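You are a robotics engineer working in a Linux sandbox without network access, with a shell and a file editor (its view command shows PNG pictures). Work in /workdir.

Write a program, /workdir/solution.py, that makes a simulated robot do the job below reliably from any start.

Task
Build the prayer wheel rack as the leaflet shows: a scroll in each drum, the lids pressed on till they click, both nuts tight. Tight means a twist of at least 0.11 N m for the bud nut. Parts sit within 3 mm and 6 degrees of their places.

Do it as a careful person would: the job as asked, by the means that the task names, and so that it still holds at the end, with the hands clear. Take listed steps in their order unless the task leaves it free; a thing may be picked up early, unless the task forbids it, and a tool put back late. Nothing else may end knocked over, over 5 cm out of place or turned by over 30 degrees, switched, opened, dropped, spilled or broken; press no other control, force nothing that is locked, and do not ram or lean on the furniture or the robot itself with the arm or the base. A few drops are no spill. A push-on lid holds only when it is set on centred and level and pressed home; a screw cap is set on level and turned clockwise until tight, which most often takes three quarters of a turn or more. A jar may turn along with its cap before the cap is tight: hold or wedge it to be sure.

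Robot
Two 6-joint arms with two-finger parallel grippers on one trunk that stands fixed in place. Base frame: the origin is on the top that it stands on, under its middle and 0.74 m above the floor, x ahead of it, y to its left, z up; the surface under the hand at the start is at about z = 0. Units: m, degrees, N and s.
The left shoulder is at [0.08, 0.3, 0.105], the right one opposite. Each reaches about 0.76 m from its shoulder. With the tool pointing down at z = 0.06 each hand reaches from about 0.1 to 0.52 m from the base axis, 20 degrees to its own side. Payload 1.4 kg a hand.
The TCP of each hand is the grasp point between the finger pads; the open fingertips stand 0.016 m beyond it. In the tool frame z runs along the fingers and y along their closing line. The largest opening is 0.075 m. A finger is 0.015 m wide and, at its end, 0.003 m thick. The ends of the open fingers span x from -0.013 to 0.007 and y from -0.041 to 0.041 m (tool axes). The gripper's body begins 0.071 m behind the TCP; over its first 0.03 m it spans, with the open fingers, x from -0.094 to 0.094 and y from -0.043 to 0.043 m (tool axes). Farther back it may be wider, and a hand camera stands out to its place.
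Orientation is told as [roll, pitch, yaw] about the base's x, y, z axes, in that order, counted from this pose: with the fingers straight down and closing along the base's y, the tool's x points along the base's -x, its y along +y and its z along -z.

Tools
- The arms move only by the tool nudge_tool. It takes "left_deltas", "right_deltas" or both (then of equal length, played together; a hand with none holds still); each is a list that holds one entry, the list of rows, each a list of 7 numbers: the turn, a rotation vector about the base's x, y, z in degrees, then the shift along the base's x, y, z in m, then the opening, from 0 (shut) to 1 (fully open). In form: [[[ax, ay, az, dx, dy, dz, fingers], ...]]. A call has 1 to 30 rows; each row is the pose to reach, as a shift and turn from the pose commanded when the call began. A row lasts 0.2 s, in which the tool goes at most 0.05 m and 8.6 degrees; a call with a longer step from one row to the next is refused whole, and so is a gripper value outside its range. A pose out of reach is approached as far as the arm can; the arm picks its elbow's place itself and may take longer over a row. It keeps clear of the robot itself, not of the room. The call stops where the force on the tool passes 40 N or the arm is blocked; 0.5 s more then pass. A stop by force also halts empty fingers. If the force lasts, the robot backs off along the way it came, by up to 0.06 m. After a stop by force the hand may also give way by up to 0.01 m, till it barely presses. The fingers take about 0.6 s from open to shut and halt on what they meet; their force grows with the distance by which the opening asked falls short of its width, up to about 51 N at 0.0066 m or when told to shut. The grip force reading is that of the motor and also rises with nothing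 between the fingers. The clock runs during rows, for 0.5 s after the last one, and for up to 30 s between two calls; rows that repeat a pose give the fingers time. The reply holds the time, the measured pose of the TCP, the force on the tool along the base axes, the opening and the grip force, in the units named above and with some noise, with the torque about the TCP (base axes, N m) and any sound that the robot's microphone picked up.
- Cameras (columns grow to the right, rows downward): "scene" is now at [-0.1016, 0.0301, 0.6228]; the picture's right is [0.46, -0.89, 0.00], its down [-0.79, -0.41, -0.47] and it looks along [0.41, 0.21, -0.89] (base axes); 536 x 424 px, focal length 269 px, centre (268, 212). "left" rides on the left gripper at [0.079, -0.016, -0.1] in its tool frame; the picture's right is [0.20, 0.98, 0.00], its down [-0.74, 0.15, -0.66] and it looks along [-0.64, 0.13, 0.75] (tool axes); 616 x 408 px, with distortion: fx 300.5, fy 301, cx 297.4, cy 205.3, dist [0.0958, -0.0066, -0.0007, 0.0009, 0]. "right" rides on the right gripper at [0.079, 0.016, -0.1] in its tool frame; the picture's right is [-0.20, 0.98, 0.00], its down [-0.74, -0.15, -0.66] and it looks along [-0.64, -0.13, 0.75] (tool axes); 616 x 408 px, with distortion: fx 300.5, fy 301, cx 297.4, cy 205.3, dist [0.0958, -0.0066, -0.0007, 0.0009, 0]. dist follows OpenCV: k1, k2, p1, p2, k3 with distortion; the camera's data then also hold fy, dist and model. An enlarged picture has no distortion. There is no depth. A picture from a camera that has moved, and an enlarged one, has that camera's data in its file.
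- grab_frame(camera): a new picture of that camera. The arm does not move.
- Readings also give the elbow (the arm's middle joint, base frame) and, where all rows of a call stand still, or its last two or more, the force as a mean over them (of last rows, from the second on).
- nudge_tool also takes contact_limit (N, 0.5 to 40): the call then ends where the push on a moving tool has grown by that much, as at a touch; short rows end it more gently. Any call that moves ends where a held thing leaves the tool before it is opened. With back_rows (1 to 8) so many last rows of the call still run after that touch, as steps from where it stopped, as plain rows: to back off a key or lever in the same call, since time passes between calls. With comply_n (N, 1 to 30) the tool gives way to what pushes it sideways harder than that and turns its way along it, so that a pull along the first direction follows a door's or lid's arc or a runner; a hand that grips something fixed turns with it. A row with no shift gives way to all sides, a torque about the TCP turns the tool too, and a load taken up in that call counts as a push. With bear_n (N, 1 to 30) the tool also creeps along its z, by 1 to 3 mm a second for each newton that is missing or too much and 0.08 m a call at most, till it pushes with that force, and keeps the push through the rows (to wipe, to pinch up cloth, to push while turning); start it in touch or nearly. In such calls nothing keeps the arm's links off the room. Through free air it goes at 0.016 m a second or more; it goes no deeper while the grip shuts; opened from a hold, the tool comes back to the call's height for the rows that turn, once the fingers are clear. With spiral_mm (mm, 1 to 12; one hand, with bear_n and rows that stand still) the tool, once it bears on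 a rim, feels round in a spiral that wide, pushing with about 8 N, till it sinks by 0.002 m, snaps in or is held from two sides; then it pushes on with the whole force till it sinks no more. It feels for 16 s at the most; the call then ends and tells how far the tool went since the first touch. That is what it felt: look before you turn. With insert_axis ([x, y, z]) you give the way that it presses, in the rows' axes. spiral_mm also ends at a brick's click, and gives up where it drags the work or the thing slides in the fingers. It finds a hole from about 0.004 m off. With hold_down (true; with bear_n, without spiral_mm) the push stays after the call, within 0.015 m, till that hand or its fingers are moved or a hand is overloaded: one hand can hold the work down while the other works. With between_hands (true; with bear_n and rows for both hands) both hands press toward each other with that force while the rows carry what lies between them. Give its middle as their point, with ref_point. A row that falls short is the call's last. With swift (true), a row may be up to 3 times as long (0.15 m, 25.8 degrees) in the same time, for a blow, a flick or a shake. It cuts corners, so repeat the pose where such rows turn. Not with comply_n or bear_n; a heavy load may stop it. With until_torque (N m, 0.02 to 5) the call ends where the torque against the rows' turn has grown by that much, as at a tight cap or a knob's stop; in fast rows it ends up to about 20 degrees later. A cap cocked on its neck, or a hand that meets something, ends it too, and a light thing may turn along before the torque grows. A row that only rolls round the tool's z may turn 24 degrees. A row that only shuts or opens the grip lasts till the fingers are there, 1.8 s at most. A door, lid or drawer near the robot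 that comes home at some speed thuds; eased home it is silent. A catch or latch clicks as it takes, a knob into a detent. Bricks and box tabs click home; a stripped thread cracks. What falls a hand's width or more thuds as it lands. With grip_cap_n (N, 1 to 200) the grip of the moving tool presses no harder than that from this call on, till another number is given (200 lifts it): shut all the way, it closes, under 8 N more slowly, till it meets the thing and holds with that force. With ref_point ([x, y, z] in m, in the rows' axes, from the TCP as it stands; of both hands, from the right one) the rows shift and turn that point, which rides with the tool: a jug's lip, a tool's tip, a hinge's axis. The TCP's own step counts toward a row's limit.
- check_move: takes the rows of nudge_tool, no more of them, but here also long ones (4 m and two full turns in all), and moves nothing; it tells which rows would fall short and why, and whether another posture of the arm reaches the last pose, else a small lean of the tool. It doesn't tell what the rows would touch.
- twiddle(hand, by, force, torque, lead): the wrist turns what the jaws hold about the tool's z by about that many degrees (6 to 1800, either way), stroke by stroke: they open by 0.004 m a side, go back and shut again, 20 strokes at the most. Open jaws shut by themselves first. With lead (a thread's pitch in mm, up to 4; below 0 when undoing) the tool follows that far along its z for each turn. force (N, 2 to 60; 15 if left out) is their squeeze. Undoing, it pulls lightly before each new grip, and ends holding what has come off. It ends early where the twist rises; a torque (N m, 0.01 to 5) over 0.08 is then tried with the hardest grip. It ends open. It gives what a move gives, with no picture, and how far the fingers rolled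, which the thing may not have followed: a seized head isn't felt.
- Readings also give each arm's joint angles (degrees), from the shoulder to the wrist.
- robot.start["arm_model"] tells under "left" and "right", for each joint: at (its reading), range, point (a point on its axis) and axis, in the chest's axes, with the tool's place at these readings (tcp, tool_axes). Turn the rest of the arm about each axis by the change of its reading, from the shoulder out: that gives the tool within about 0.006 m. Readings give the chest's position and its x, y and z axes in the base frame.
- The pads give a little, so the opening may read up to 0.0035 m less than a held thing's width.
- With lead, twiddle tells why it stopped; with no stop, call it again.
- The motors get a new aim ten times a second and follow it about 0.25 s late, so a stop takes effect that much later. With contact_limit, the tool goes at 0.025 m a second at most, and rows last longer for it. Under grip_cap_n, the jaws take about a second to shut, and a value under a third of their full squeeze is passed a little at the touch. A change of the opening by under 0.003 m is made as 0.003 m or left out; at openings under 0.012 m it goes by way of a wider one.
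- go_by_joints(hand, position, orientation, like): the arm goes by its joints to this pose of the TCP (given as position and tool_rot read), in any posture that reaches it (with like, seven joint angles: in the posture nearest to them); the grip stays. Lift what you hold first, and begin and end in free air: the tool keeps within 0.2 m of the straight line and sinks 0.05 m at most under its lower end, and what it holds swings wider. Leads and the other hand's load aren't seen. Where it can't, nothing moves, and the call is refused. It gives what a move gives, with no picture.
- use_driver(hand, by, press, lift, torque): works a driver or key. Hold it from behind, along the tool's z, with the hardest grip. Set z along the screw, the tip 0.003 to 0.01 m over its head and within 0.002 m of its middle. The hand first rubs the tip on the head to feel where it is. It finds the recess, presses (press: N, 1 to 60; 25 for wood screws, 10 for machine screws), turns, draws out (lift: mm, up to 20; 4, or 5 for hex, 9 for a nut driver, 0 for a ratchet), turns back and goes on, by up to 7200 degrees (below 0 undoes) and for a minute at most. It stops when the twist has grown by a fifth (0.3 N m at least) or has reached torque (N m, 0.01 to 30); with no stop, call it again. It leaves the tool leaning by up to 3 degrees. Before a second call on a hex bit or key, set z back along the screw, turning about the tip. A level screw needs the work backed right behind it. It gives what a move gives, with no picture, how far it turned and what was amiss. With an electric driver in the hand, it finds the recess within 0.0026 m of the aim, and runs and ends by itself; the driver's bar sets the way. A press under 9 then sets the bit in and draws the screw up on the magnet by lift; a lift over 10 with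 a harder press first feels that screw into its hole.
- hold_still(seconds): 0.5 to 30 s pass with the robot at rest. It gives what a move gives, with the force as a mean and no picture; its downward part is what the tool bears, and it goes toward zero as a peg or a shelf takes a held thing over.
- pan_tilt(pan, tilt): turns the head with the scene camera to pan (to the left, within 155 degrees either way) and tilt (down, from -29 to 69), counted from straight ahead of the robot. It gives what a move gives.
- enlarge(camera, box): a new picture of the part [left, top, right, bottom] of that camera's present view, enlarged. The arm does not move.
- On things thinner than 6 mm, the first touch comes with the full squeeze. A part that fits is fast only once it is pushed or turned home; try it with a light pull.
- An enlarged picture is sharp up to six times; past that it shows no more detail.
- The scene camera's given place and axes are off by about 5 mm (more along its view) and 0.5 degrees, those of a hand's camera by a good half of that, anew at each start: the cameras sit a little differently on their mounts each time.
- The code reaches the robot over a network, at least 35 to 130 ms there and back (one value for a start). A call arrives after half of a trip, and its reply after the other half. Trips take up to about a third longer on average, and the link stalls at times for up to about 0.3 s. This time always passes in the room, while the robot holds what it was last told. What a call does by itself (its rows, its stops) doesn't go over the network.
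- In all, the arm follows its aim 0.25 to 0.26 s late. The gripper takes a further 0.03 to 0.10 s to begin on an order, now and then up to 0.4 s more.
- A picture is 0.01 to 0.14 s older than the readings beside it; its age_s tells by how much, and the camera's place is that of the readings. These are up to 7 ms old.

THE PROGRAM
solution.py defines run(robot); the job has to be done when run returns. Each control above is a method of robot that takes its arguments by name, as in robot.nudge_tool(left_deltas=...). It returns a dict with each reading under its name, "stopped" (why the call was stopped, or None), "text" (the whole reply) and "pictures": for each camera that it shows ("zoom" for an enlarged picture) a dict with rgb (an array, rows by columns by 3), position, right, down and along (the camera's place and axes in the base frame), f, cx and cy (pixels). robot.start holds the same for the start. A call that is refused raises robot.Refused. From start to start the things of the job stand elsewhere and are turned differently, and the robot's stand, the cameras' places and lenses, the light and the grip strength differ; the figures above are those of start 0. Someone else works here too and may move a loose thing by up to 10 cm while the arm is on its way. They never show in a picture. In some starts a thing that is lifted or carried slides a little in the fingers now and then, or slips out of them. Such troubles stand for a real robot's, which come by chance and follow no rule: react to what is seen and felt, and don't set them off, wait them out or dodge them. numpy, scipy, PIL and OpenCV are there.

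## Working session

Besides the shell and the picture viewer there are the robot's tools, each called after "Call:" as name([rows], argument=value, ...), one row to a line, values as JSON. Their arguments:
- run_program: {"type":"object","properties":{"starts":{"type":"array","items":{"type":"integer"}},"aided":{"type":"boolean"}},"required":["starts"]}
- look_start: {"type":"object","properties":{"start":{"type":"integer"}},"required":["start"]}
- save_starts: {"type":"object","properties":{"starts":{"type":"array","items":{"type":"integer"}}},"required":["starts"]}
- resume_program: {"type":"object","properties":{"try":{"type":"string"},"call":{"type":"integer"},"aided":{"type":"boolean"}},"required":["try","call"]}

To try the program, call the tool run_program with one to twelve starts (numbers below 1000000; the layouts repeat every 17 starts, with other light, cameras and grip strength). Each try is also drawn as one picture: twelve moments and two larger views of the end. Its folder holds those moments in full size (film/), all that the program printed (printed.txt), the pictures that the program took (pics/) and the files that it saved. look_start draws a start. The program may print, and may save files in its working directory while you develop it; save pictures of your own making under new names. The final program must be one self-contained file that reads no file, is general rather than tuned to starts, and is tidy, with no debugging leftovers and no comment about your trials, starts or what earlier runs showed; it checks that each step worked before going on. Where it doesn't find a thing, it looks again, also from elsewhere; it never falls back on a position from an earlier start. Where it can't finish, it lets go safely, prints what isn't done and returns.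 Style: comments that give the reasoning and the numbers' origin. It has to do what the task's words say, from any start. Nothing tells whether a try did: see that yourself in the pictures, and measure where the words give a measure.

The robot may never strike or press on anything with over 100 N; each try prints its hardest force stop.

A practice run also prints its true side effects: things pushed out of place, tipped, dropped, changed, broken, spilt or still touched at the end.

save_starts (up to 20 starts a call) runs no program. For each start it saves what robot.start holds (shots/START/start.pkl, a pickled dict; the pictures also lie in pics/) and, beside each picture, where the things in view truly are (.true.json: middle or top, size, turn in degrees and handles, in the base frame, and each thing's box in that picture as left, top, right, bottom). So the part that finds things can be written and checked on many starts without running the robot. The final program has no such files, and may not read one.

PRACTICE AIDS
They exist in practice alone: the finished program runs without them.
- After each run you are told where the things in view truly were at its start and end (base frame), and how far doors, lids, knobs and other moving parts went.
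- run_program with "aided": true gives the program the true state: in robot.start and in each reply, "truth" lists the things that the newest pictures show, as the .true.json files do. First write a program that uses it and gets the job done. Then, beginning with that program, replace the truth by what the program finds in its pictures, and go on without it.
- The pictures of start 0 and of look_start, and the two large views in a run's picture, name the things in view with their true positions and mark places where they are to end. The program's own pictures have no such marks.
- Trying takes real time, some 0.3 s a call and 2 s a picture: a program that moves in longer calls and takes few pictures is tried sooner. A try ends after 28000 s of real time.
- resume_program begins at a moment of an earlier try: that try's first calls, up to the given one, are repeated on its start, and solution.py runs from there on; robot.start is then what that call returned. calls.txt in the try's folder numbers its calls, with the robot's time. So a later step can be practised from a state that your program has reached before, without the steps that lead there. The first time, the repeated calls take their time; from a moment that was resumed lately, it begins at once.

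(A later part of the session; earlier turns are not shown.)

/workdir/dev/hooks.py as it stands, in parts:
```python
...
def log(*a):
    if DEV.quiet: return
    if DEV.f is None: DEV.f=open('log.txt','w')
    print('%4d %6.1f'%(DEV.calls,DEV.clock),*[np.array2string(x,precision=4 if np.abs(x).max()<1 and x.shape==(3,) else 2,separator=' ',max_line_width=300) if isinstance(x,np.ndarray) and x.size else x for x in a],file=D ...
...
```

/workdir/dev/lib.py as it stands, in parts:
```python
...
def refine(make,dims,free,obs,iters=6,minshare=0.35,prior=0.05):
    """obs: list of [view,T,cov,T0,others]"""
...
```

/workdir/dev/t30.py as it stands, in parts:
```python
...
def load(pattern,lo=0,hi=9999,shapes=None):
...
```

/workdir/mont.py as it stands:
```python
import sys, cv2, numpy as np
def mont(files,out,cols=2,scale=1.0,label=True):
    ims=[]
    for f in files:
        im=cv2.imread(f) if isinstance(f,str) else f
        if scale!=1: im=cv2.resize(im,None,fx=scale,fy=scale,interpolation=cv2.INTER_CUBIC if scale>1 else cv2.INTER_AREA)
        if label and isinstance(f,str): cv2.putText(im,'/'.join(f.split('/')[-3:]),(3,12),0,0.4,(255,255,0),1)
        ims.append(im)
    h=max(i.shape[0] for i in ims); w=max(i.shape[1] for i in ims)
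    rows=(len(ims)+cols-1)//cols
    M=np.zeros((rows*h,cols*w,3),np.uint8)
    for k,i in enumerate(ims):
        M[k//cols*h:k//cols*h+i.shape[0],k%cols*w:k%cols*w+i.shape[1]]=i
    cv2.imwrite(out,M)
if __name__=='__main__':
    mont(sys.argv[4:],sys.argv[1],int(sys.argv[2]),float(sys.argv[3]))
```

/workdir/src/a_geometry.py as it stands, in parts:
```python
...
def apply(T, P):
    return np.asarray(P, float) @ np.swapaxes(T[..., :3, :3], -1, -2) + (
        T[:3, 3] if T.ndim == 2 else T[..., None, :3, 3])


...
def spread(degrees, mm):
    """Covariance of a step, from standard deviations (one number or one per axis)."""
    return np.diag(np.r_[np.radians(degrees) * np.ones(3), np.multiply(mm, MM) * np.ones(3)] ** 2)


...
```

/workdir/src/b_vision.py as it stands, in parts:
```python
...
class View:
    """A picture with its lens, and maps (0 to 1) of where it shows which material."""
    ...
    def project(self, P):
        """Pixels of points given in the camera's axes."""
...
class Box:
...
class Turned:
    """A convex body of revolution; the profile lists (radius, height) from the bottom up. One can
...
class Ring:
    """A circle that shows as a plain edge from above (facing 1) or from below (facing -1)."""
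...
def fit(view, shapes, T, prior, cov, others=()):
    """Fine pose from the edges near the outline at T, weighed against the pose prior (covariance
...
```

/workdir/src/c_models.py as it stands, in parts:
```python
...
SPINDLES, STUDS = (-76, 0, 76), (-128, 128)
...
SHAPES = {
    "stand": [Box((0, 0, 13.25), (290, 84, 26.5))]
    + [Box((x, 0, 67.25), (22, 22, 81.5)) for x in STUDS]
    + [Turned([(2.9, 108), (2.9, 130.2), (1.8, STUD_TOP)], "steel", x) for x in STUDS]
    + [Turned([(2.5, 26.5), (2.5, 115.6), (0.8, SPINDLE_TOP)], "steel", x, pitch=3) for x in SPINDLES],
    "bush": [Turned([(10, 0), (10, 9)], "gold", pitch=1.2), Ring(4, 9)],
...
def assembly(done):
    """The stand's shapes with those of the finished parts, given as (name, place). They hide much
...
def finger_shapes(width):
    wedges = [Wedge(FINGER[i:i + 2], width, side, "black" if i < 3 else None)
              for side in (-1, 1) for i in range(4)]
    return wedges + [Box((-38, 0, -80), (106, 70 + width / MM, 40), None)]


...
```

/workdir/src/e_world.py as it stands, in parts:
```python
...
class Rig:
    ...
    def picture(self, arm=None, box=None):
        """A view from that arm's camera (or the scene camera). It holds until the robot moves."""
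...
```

```bash
cd /workdir; cat > sg <<'E'
#!/bin/bash
# sg RUN [from] [to] [extra include]
awk -v a=${2:-0} -v b=${3:-99999} '$1>=a && $1<=b' /workdir/runs/$1*/log.txt | grep -E "SETBACK|ERR|threaded|SEATED|TEXT|stroke|STROKE|explore|BAD|PLAN|put_on|CRASH${4:+|$4}" | sed 's/  */ /g; s/\[ /[/g; s/ stand \[.*//' | cut -c1-${W:-150}
E
chmod +x sg; ./sg 019 | head -70
```

```text
 587 0.0 PLAN nut [0.4806 0.4025 0. ] 128 left grasp 5 facing 1 cost 1.56 take 0.20 give 1.14 None
 600 590.0 put_on nut 128 facing 20 drop 0.0 cost 1.37
 609 600.1 ERR nut view -1.3 lat 1.0 up 0.6 dist 137 | z 1.2 true [276. 197. 148.]
 612 602.6 threaded nut 0 0 [0.05 -0.31 0.09 -3.18 0.34 -0.97]
 612 602.6 ERR nut view -3.5 lat 1.6 up 0.8 dist 137 | z 2.3 true [275. 198. 141.]
 621 610.0 ERR nut view -3.1 lat 1.0 up 0.3 dist 137 | z 1.8 true [280. 196. 147.]
 623 612.6 fit nut left BAD share 0.34 n 50 maha 3.8 d [-0.11 0.05 0. 0.07 0.21 0.29] sd [0.2742 0.1362 0.1953] f 300 swell 0.16
 624 612.6 threaded nut 2 0 [1.21 1.93 -0.07 6.72 0.5 2.29]
 624 612.6 ERR nut view -3.9 lat 0.2 up 0.8 dist 135 | z 2.3 true [285. 194. 144.]
 636 622.9 ERR nut view -4.2 lat 0.6 up 0.5 dist 135 | z 2.0 true [277. 197. 147.]
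 639 625.5 threaded nut -2 0 [0.01 -1.5 -0.6 -3.11 -0.51 -1.5 ]
 639 625.5 ERR nut view -4.0 lat 0.4 up 0.7 dist 135 | z 2.0 true [275. 198. 141.]
 651 635.3 ERR nut view -4.3 lat 0.4 up 0.5 dist 135 | z 2.0 true [280. 198. 148.]
 654 637.9 threaded nut 0 2 [0.14 -2.47 0.11 4.58 2.04 2.06]
 654 637.9 ERR nut view -2.6 lat 0.3 up 1.0 dist 135 | z 1.8 true [282. 197. 145.]
 663 645.4 ERR nut view -4.2 lat 0.9 up 1.1 dist 134 | z 2.6 true [278. 195. 148.]
 666 648.0 threaded nut 0 -2 [0.48 -2.5 -0.21 5.31 -1.83 2.33]
 666 648.0 ERR nut view -4.0 lat -0.1 up 1.0 dist 134 | z 2.2 true [282. 193. 145.]
 669 650.1 SETBACK the nut didn't go onto the tip
 722 669.5 SETBACK the nut can't be put on as it is held
 780 708.5 PLAN nut [0.2399 -0.2429 0. ] -128 left grasp 6 facing 0 cost 1.55 take 0.31 give 1.17 None
 786 712.8 fit nut left BAD share 0.43 n 78 maha 3.9 d [0.05 0.04 0.01 -0.58 -0.12 0.06] sd [0.4304 0.0889 0.3429] f 888 swell 0.08
 799 723.8 SETBACK the nut can't be put on as it is held
 853 745.6 SETBACK the nut can't be put on as it is held
```

```bash
cd /workdir; python mont.py /tmp/m.png 3 0.55 runs/019_start1/fits/{0600,0608,0609,0612,0624,0636}.jpg; ./lg 019 587 640 "follow" | grep "fit nut\|held\|fit stand" | cut -c1-140 | head -50
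```

```text
 589 581.4 fit nut left OK share 0.69 n 82 maha 6.2 d [0.08 -0.07 -0.2 8.42 -4.07 -1.91] sd [1.02 0.37 1.33] f 300 swell -0.34
 590 581.4 fit nut left OK share 0.63 n 84 maha 4.6 d [0.19 0.13 -0.15 1.14 0.49 -1.97] sd [0.4031 0.1498 0.5231] f 1051 swell -0.15
 592 583.4 fit nut left OK share 0.79 n 80 maha 0.3 d [-0.02 -0.02 -0.04 -0.27 -0.24 -0.57] sd [0.6599 0.2722 0.7122] f 300 swell -0.06
 593 583.4 fit nut left OK share 0.64 n 82 maha 2.7 d [0.27 0.04 0.06 0.1 0. -0.38] sd [0.3439 0.146 0.3742] f 949 swell -0.06
 595 585.7 fit nut left OK share 0.81 n 74 maha 1.5 d [0.01 0.03 0.07 1.1 0.27 -0.85] sd [0.6945 0.2837 0.5174] f 300 swell -0.39
 596 585.7 fit nut left OK share 0.75 n 74 maha 1.0 d [0.1 0.1 0.1 0.51 0.2 -0.46] sd [0.3554 0.147 0.2659] f 875 swell -0.13
 599 590.0 fit nut left OK share 0.71 n 52 maha 1.7 d [0.14 0.21 -0.01 0.03 0.18 1.52] sd [0.7513 0.1999 0.5514] f 300 swell 0.19
 600 590.0 fit nut left OK share 0.75 n 56 maha 4.3 d [-0.1 1.18 0. 0.16 -0.28 -0.4 ] sd [0.4001 0.1168 0.2876] f 875 swell -0.03
 600 590.0 held nut [0.05 1.75 -0. 1.38 -0.09 -0.07]
 602 594.2 fit nut left OK share 0.66 n 58 maha 0.2 d [-0.04 0.23 -0. -0.07 0. 0.09] sd [0.4062 0.1355 0.2968] f 300 swell 0.18
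 603 594.2 fit nut left OK share 0.79 n 58 maha 1.3 d [-0.13 0.67 -0. -0.06 -0.11 -0.17] sd [0.3063 0.0949 0.2136] f 879 swell -0.04
 603 594.2 fit stand left OK share 0.59 n 333 maha 4.4 d [-0.19 0.76 -0.17 -2.17 2.2 -0.05] sd [0.2385 0.2062 0.2223] f 300 swell 0.60
 605 597.4 fit nut left OK share 0.58 n 58 maha 0.3 d [-0.01 0.01 0. 0.02 0.06 0.09] sd [0.3306 0.124 0.2368] f 300 swell 0.09
 606 597.4 fit nut left OK share 0.76 n 59 maha 1.3 d [-0.2 0.35 0. 0.05 -0.13 -0.16] sd [0.2708 0.0869 0.1843] f 879 swell -0.11
 606 597.4 fit stand left OK share 0.56 n 354 maha 2.0 d [-0.2 0.15 0.08 -0.44 -1.59 -0.25] sd [0.2044 0.1558 0.1808] f 300 swell 0.60
 608 600.1 fit nut left OK share 0.57 n 58 maha 0.6 d [-0.02 0.07 0. 0.02 0.12 0.09] sd [0.3002 0.1184 0.2126] f 300 swell 0.10
 609 600.1 fit nut left OK share 0.78 n 58 maha 1.3 d [-0.09 0.18 0. -0.03 -0.13 -0.13] sd [0.2529 0.0833 0.17 ] f 879 swell -0.04
 609 600.1 fit stand left OK share 0.53 n 341 maha 1.6 d [0.06 -0.05 -0.05 -0.01 0.75 -0.01] sd [0.1818 0.1562 0.165 ] f 300 swell 0.49
 611 602.6 fit nut left OK share 0.60 n 58 maha 2.1 d [0.06 0.01 -0. 0.06 0.06 0.28] sd [0.285 0.1214 0.2007] f 300 swell 0.34
 612 602.6 fit nut left OK share 0.74 n 58 maha 1.6 d [-0.12 0.33 0. -0.23 -0.15 -0.02] sd [0.2458 0.0814 0.1624] f 883 swell 0.21
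 612 602.6 fit stand left OK share 0.58 n 345 maha 10.2 d [-0.18 0.15 -0.12 -1.5 -2.26 -1.12] sd [0.1864 0.1506 0.163 ] f 300 swell 0.59
 614 604.7 fit nut left OK share 0.55 n 58 maha 0.1 d [0.03 -0.08 -0. -0.03 0.04 0.07] sd [0.2802 0.1214 0.1958] f 300 swell 0.26
 615 604.7 fit nut left OK share 0.78 n 59 maha 1.5 d [-0.12 0.26 0. -0.15 -0.08 -0.12] sd [0.2405 0.0806 0.1573] f 882 swell 0.06
 615 604.7 fit stand left OK share 0.54 n 353 maha 5.6 d [0.18 -0.07 -0.33 0.8 1.91 -1.77] sd [0.1859 0.1513 0.163 ] f 300 swell 0.78
 617 607.4 fit nut left OK share 0.59 n 58 maha 0.5 d [0.01 0. -0. 0. 0.07 0.14] sd [0.2752 0.1171 0.1903] f 300 swell 0.25
 618 607.4 fit nut left OK share 0.74 n 59 maha 1.2 d [-0.08 0.24 0. -0.09 -0.08 -0.14] sd [0.2388 0.0806 0.1538] f 879 swell 0.02
 618 607.4 fit stand left OK share 0.51 n 319 maha 13.0 d [-0.4 0.29 -0.02 -1.14 -2.34 1.99] sd [0.1925 0.171 0.1643] f 300 swell 0.69
 620 610.0 fit nut left OK share 0.62 n 58 maha 0.6 d [-0.01 0.06 0. -0.01 0.07 0.15] sd [0.2725 0.1145 0.1875] f 300 swell 0.30
 621 610.0 fit nut left OK share 0.73 n 59 maha 1.4 d [-0.07 0.22 0. -0.08 -0.1 -0.15] sd [0.2382 0.0797 0.1513] f 879 swell -0.01
 621 610.0 fit stand left OK share 0.54 n 313 maha 1.6 d [-0.14 0. 0.03 0.47 -0.23 0.48] sd [0.1947 0.1749 0.1658] f 300 swell 0.72
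 623 612.6 fit nut left BAD share 0.34 n 50 maha 3.8 d [-0.11 0.05 0. 0.07 0.21 0.29] sd [0.2742 0.1362 0.1953] f 300 swell 0.16
 623 612.6 fit nut left OK share 0.78 n 58 maha 1.5 d [1.2 1.52 0.02 -2.55 0.11 2.5 ] sd [1.12 0.25 0.62] f 300 swell 0.10
 624 612.6 fit nut left OK share 0.62 n 59 maha 4.2 d [-0.3 3.24 -0.04 0.29 -0.16 -0.57] sd [0.5314 0.1428 0.2412] f 859 swell -0.06
 624 612.6 fit stand left OK share 0.54 n 282 maha 1.8 d [-0.04 -0.02 0.02 0.51 0.95 0.67] sd [0.2262 0.1896 0.1738] f 300 swell 0.45
 626 615.1 fit nut left OK share 0.71 n 57 maha 0.6 d [0.02 0.01 0.02 -0.09 0.12 0.11] sd [0.5134 0.1445 0.2388] f 300 swell 0.18
 627 615.1 fit nut left OK share 0.62 n 58 maha 1.1 d [-0.05 0.75 -0.03 -0.02 -0.11 -0.12] sd [0.4073 0.1129 0.1693] f 867 swell -0.05
 627 615.1 fit stand left OK share 0.55 n 305 maha 3.3 d [-0.1 0.02 0.45 0.99 -1.3 0.72] sd [0.2259 0.1993 0.1564] f 300 swell 0.36
 629 617.8 fit nut left OK share 0.73 n 57 maha 0.4 d [-0.03 -0.04 0.01 -0.1 0.1 0.03] sd [0.4139 0.1252 0.1884] f 300 swell 0.20
 630 617.8 fit nut left OK share 0.62 n 58 maha 1.7 d [-0.11 0.71 -0.01 -0.09 -0.18 -0.06] sd [0.3538 0.1006 0.145 ] f 867 swell -0.03
 630 617.8 fit stand left OK share 0.54 n 334 maha 2.5 d [0.21 -0.2 0.01 0.19 0.68 -1.1 ] sd [0.2073 0.1755 0.1459] f 300 swell 0.35
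 632 620.3 fit nut left OK share 0.73 n 57 maha 0.7 d [-0.01 -0.03 0.01 -0.06 0.15 0.06] sd [0.3705 0.1183 0.1681] f 300 swell 0.19
 633 620.3 fit nut left OK share 0.66 n 57 maha 1.6 d [-0.03 0.56 -0.02 -0.22 -0.15 -0.06] sd [0.3215 0.0924 0.1326] f 867 swell 0.10
 633 620.3 fit stand left OK share 0.56 n 325 maha 1.8 d [-0.06 -0.02 -0. -0.65 -0.61 0.62] sd [0.202 0.1794 0.1332] f 300 swell 0.41
 635 622.9 fit nut left OK share 0.72 n 56 maha 0.5 d [-0. -0.12 0.01 -0. 0.11 0.1 ] sd [0.3446 0.1138 0.1582] f 300 swell 0.16
 636 622.9 fit nut left OK share 0.70 n 57 maha 1.5 d [-0.05 0.47 -0.01 -0.15 -0.15 -0.07] sd [0.3014 0.0885 0.1263] f 863 swell 0.05
 636 622.9 fit stand left OK share 0.57 n 339 maha 2.4 d [0.04 0.04 -0.03 -1.09 0.08 0.59] sd [0.2047 0.1815 0.1307] f 300 swell 0.53
 638 625.5 fit nut left OK share 0.70 n 57 maha 0.8 d [-0.04 -0.3 0.01 -0.08 0.05 -0.07] sd [0.3284 0.1112 0.1543] f 300 swell 0.24
 639 625.5 fit nut left OK share 0.58 n 58 maha 2.3 d [-0.04 -0.01 0.01 -0.14 -0.13 -0.14] sd [0.2912 0.0904 0.1302] f 867 swell 0.09
 639 625.5 fit stand left OK share 0.57 n 339 maha 4.2 d [0.09 -0.21 0.5 1.78 -1.15 -0.85] sd [0.2139 0.1985 0.1242] f 300 swell 0.52
```

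View /tmp/m.png

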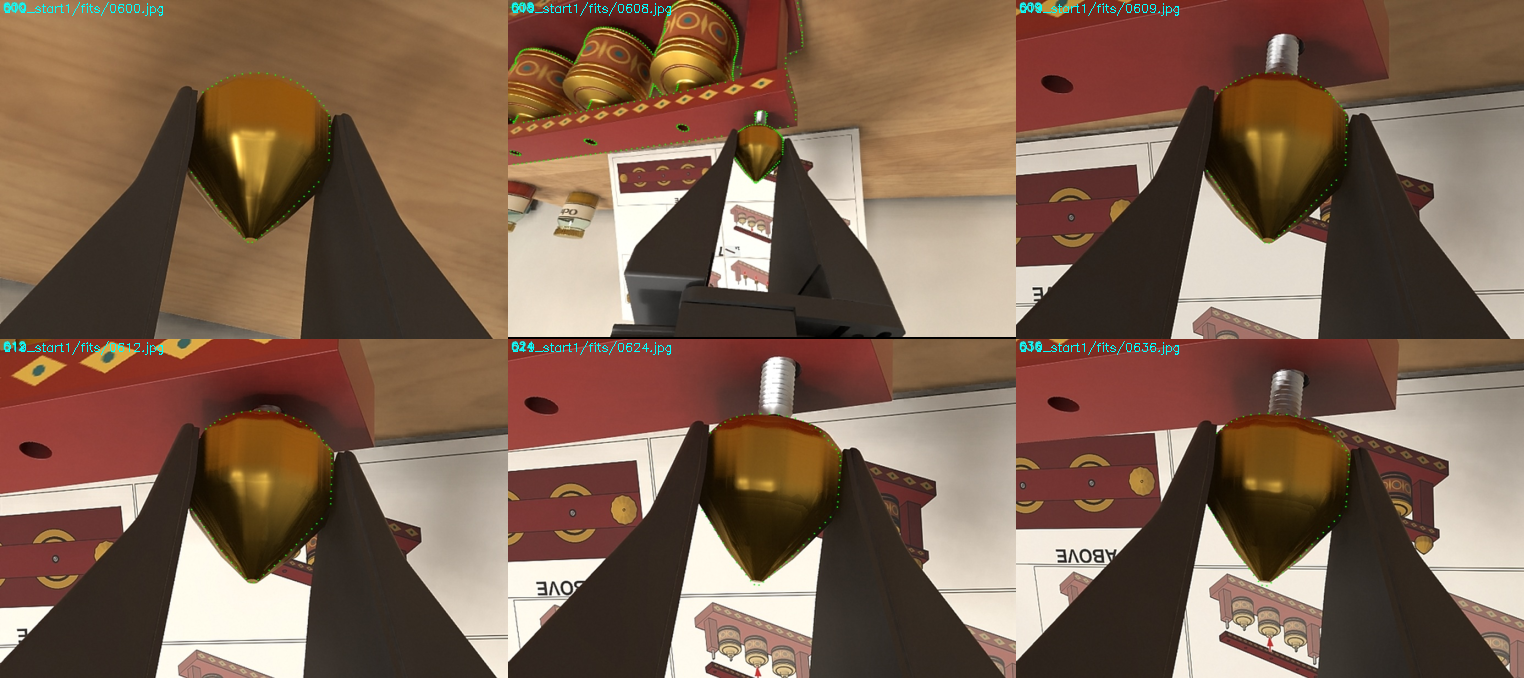

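```bash
cd /workdir; cat >> dev/lib.py <<'E'
def load_fit(f):
    pic,name,prior,T,cov,oth,share,good=pickle.load(open(f,'rb')); pic['rgb']=cv2.imdecode(pic['rgb'],1); vw=View(pic)
    S=lambda s: assembly(pic.get('done',[])) if s=='stand' else SHAPES[s] if isinstance(s,str) else finger_shapes(s)
    return vw,S(name) if name!='fingers' else None,prior,T,cov,[(p,S(s)) for p,s in oth]
def marks(vw,T,k=2,crop=None):
    im=cv2.resize(vw.picture['rgb'][:,:,::-1],None,fx=k,fy=k,interpolation=cv2.INTER_CUBIC); Fl=fit.last
    for p,w in zip(vw.project(apply(T,Fl['P'])),Fl['w']): cv2.circle(im,tuple(int(x) for x in np.round(((p+.5)*k-.5)*8)),10,(0,255,0) if w>.5 else (255,0,255),-1,cv2.LINE_AA,3)
    return im if crop is None else im[int(crop[1]*k):int(crop[3]*k),int(crop[0]*k):int(crop[2]*k)]
E
cat > dev/t35.py <<'E'
exec(open('/workdir/dev/lib.py').read())
ims=[]
for no in (609,612):
    f=glob.glob('runs/019_start1/fits/%04d_stand*.pkl'%no)[0]
    vw,S,prior,T,cov,oth=load_fit(f)
    F=fit(vw,S,T,prior,cov,oth); ims.append(marks(vw,F[0],3.5,(0,0,400,190))); Fl=fit.last
    print([(c,Fl['w'][Fl['C']==c].mean().round(2),(Fl['C']==c).sum(),np.median(Fl['res'][(Fl['C']==c)&(Fl['w']>.5)]).round(2)) for c in set(Fl['C'])])
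cv2.imwrite('/tmp/m.png',np.vstack(ims))
E
python dev/t35.py
```

```text
Traceback (most recent call last):
  File "/workdir/dev/t35.py", line 4, in <module>
    f=glob.glob('runs/019_start1/fits/%04d_stand*.pkl'%no)[0]
      ~~~~~~~~~~~~~~~~~~~~~~~~~~~~~~~~~~~~~~~~~~~~~~~~~~~~^^^
IndexError: list index out of range
```

View /tmp/m.png

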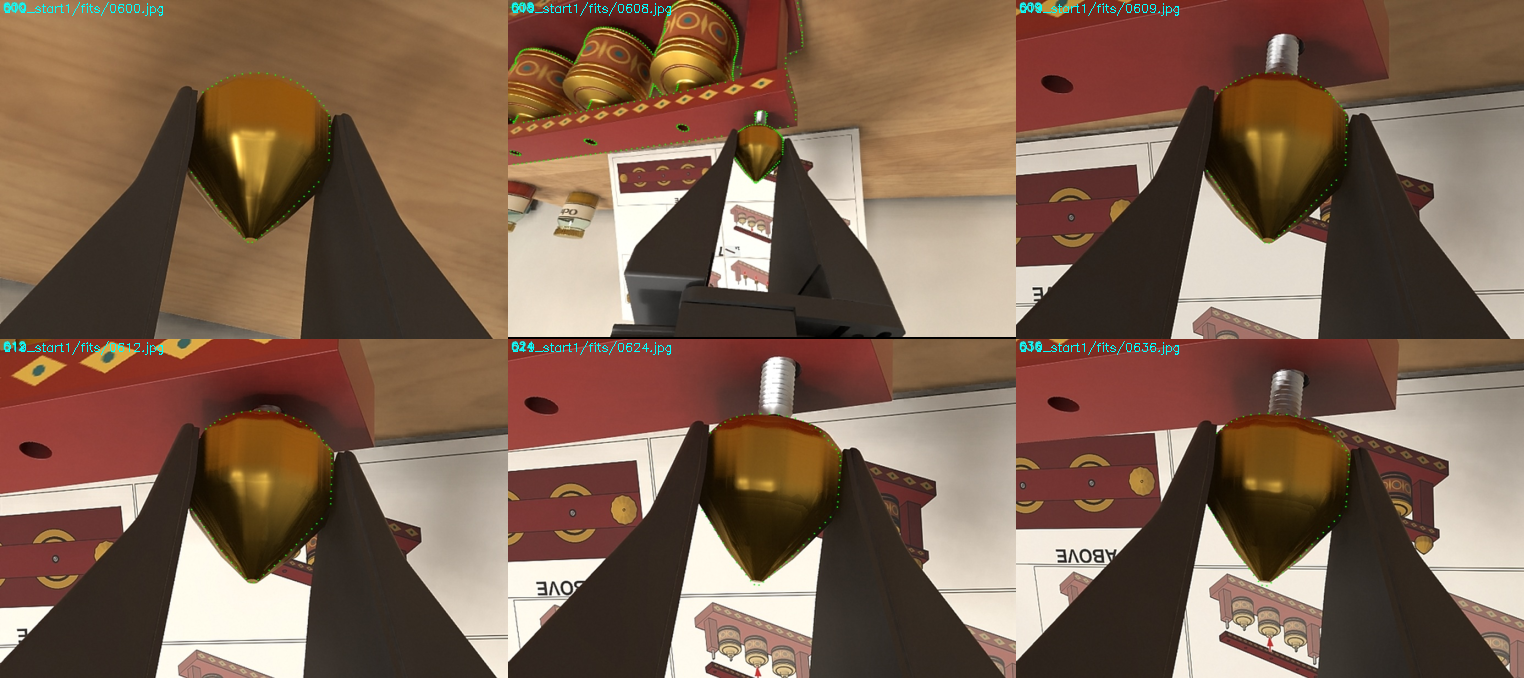

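```bash
cd /workdir; sed -i 's/(609,612)/(608,611)/' dev/t35.py; rm /tmp/m.png; python dev/t35.py
```

```text
[(np.str_('red'), np.float64(0.66), np.int64(110), np.float64(0.18)), (np.str_('steel'), np.float64(0.57), np.int64(8), np.float64(-0.1)), (np.str_('plain'), np.float64(0.62), np.int64(58), np.float64(-0.28)), (np.str_('copper'), np.float64(0.42), np.int64(164), np.float64(-0.05))]
[(np.str_('red'), np.float64(0.66), np.int64(113), np.float64(0.25)), (np.str_('plain'), np.float64(0.64), np.int64(51), np.float64(-0.21)), (np.str_('copper'), np.float64(0.51), np.int64(181), np.float64(-0.15))]
```

View /tmp/m.png

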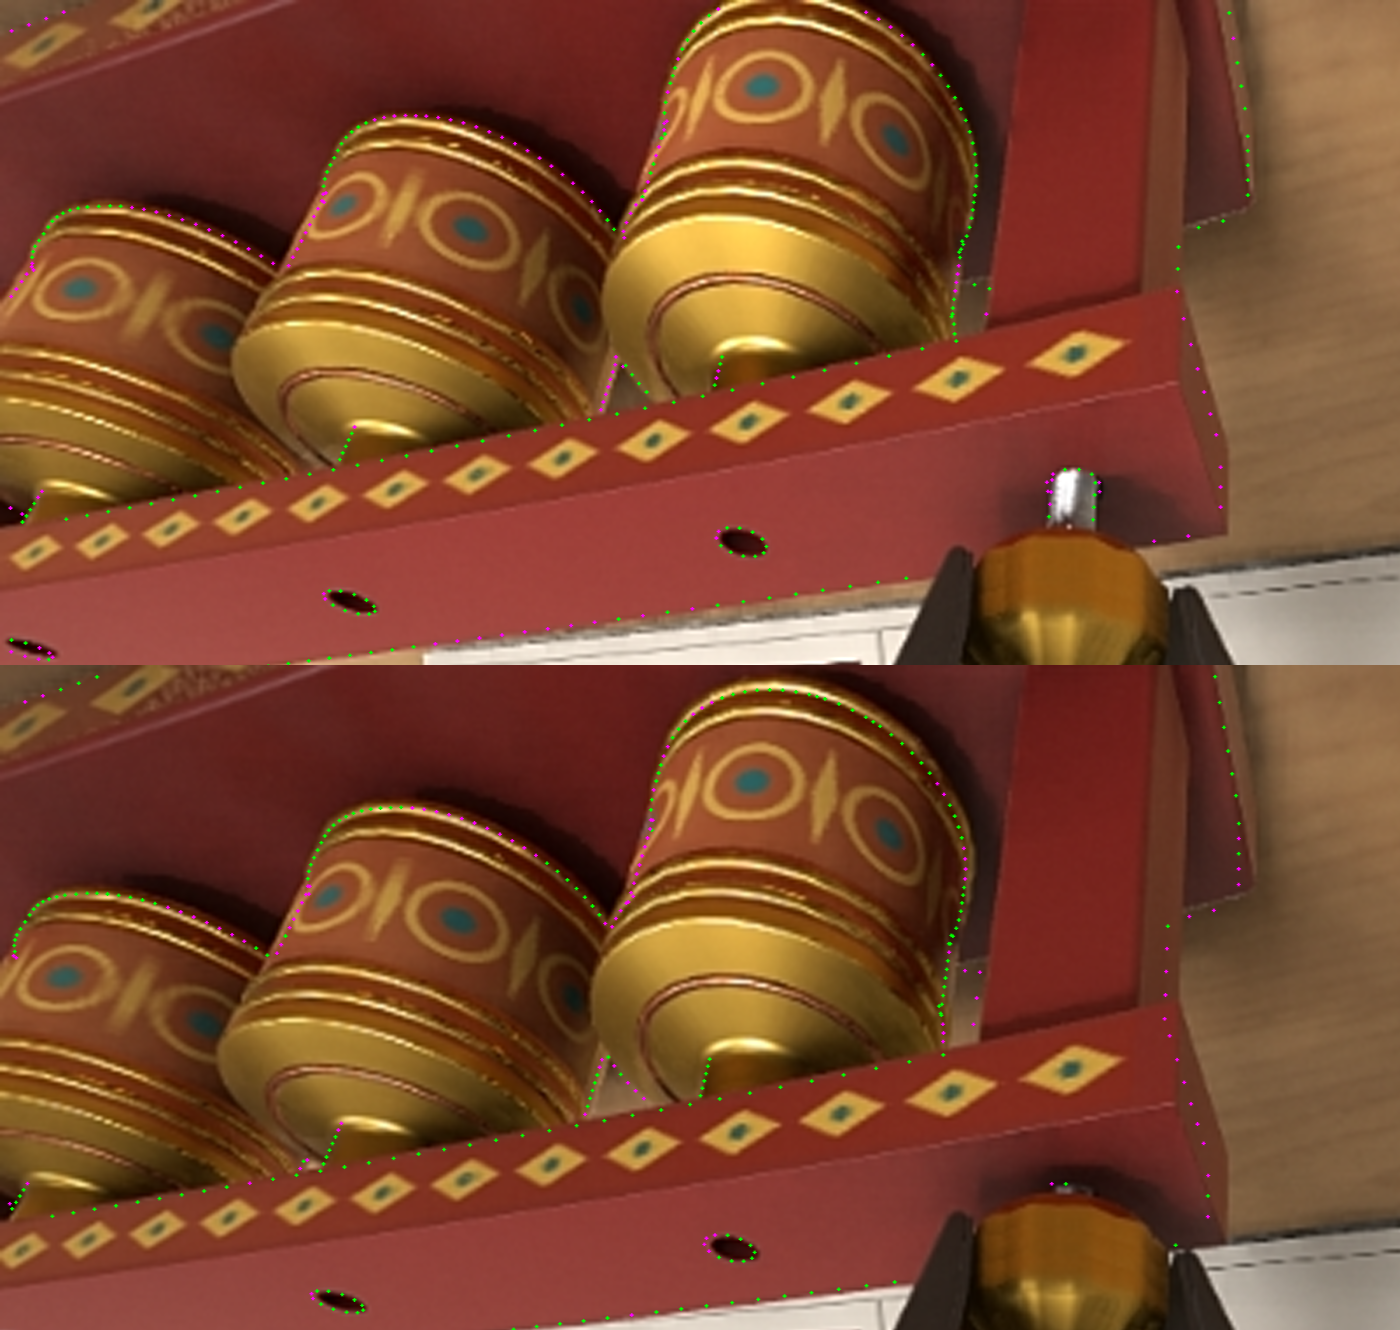

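```bash
cd /workdir; cat > dev/t36.py <<'E'
exec(open('/workdir/dev/lib.py').read())
def rail(L=290,W=30,H=15,bev=0.3,r=3.6,a=76,b=128,z=0,rs=3.6):
    S=[Box((0,0,z+H/2),(L,W,H),bevel=bev)]+[Ring(r,z+H,x) for x in (-a,0,a)]+[Ring(rs,z+H,x) for x in(-b,b)]
    return S
obs=[]
for f in sorted(glob.glob('runs/018_start1/fits/*rail*.pkl')):
    vw,S,prior,T,cov,oth=load_fit(f); obs.append([vw,T,spread(3,10),T,oth])
print(len(obs))
d=refine(rail,dict(L=290,W=30,H=15,bev=.3,r=3.6,a=76,b=128,z=0,rs=3.6),['L','W','H','r','rs'],obs,prior=1)
done=[(k,p) for k in('drum','lid') for p in SPINDLES]
scr=assembly(done)[8:]
for s in scr: s.colour=None
def both(**k): return SHAPES['stand']+scr+rail(**k)
obs=[]
for f in sorted(glob.glob('runs/019_start1/fits/*stand*.pkl'))[:40:2]:
    vw,S,prior,T,cov,oth=load_fit(f); obs.append([vw,T,spread(3,10),T,oth])
for f in sorted(glob.glob('runs/018_start1/fits/0[67]*stand*.pkl'))[::4]:
    vw,S,prior,T,cov,oth=load_fit(f); obs.append([vw,T,spread(3,10),T,[o for o in oth if o[1] is SHAPES['nut'] or isinstance(o[1][0],Wedge)]])
d['z']=107
d=refine(both,d,['L','W','H','r','z'],obs,prior=1)
ims=[]
for o in (obs[1],obs[25]):
    F=fit(o[0],both(**d),o[1],o[3],o[2],o[4]); ims.append(marks(o[0],F[0],3,(0,0,440,170)))
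cv2.imwrite('/tmp/m.png',np.vstack(ims))
E
rm /tmp/m.png; python dev/t36.py
```

```text
13
0 share 0.80/0.75 rms 0.366 swell -0.01+-0.04 {'L': 289.57, 'W': 29.89, 'H': 14.87, 'r': 3.34, 'rs': 3.66}
5 share 0.86/0.82 rms 0.299 swell -0.01+-0.05 {'L': 289.13, 'W': 29.86, 'H': 14.58, 'r': 3.29, 'rs': 3.7}
sd [0.79 0.11 0.94 0.02 0.16]
0 share 0.79/0.73 rms 0.350 swell 0.48+-0.09 {'L': 289.87, 'W': 30.24, 'H': 14.82, 'r': 3.29, 'z': 105.85}
5 share 0.86/0.80 rms 0.254 swell -0.05+-0.09 {'L': 291.19, 'W': 30.93, 'H': 14.78, 'r': 3.32, 'z': 106.14}
sd [0.09 0.14 0.09 0.03 0.2 ]Traceback (most recent call last):
  File "/workdir/dev/t36.py", line 22, in <module>
    for o in (obs[1],obs[25]):
                     ~~~^^^^
IndexError: list index out of range
```

View /tmp/m.png

```text
The path /tmp/m.png does not exist. Please provide a valid path.
```

```bash
cd /workdir; cat > dev/t37.py <<'E'
exec(open('/workdir/dev/lib.py').read())
def stand(L=290,W=84,H=26.5,bev=1.6,w=22,top=108,pb=0.0,sr=2.9,st=131.7,pr=2.5,pt=118.5,px=128,a=76):
    return ([Box((0,0,H/2),(L,W,H),bevel=bev)]+[Box((x,0,(H+top)/2),(w,w,top-H),bevel=pb) for x in(-px,px)]
      +[Turned([(sr,top),(sr,st-1.5),(sr-1.1,st)],"steel",x) for x in (-px,px)]+[Turned([(pr,H),(pr,pt-2.9),(0.8,pt)],"steel",x,pitch=3) for x in (-a,0,a)])
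obs=[]
fs=sorted(glob.glob('runs/016_start1/fits/00*stand*.pkl')+glob.glob('runs/016_start1/fits/01[0-3]*stand*.pkl'))[::2]+sorted(glob.glob('runs/016_start3/fits/00*stand*.pkl'))+sorted(glob.glob('runs/015_start1/fits/00[0-6]*stand*.pkl'))
for f in fs:
    vw,S,prior,T,cov,oth=load_fit(f); obs.append([vw,T,spread(3,10),T,oth])
print(len(obs))
D=dict(L=290,W=84,H=26.5,bev=1.6,w=22,top=108,pb=0.5,sr=2.9,st=131.7,pr=2.5,pt=118.5,px=128,a=76)
d=refine(stand,D,['L','W','H','bev','w','top','pb','sr','st','pr','pt','a'],obs,prior=1,iters=5)
ims=[]
for o in (obs[1],obs[4],obs[9],obs[14]):
    F=fit(o[0],stand(**d),o[1],o[3],o[2],o[4]); ims.append(marks(o[0],F[0],1.3,(0,0,616,300)))
cv2.imwrite('/tmp/m.png',np.vstack([np.hstack(ims[:2]),np.hstack(ims[2:])]))
E
python dev/t37.py
```

```text
15
0 share 0.70/0.47 rms 0.394 swell -0.17+-0.14 {'L': 289.36, 'W': 83.89, 'H': 25.48, 'bev': 1.96, 'w': 22.14, 'top': 106.5, 'pb': 1.4, 'sr': 2.77, 'st': 130.2, 'pr': 2.56, 'pt': 117.22, 'a': 75.93}
4 share 0.74/0.49 rms 0.319 swell -0.07+-0.07 {'L': 289.79, 'W': 83.71, 'H': 24.27, 'bev': 2.02, 'w': 22.34, 'top': 104.84, 'pb': 2.18, 'sr': 2.67, 'st': 128.46, 'pr': 2.55, 'pt': 115.96, 'a': 75.98}
sd [0.33 0.25 0.33 0.43 0.19 0.23 0.37 0.04 0.26 0.03 0.28 0.05]
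```

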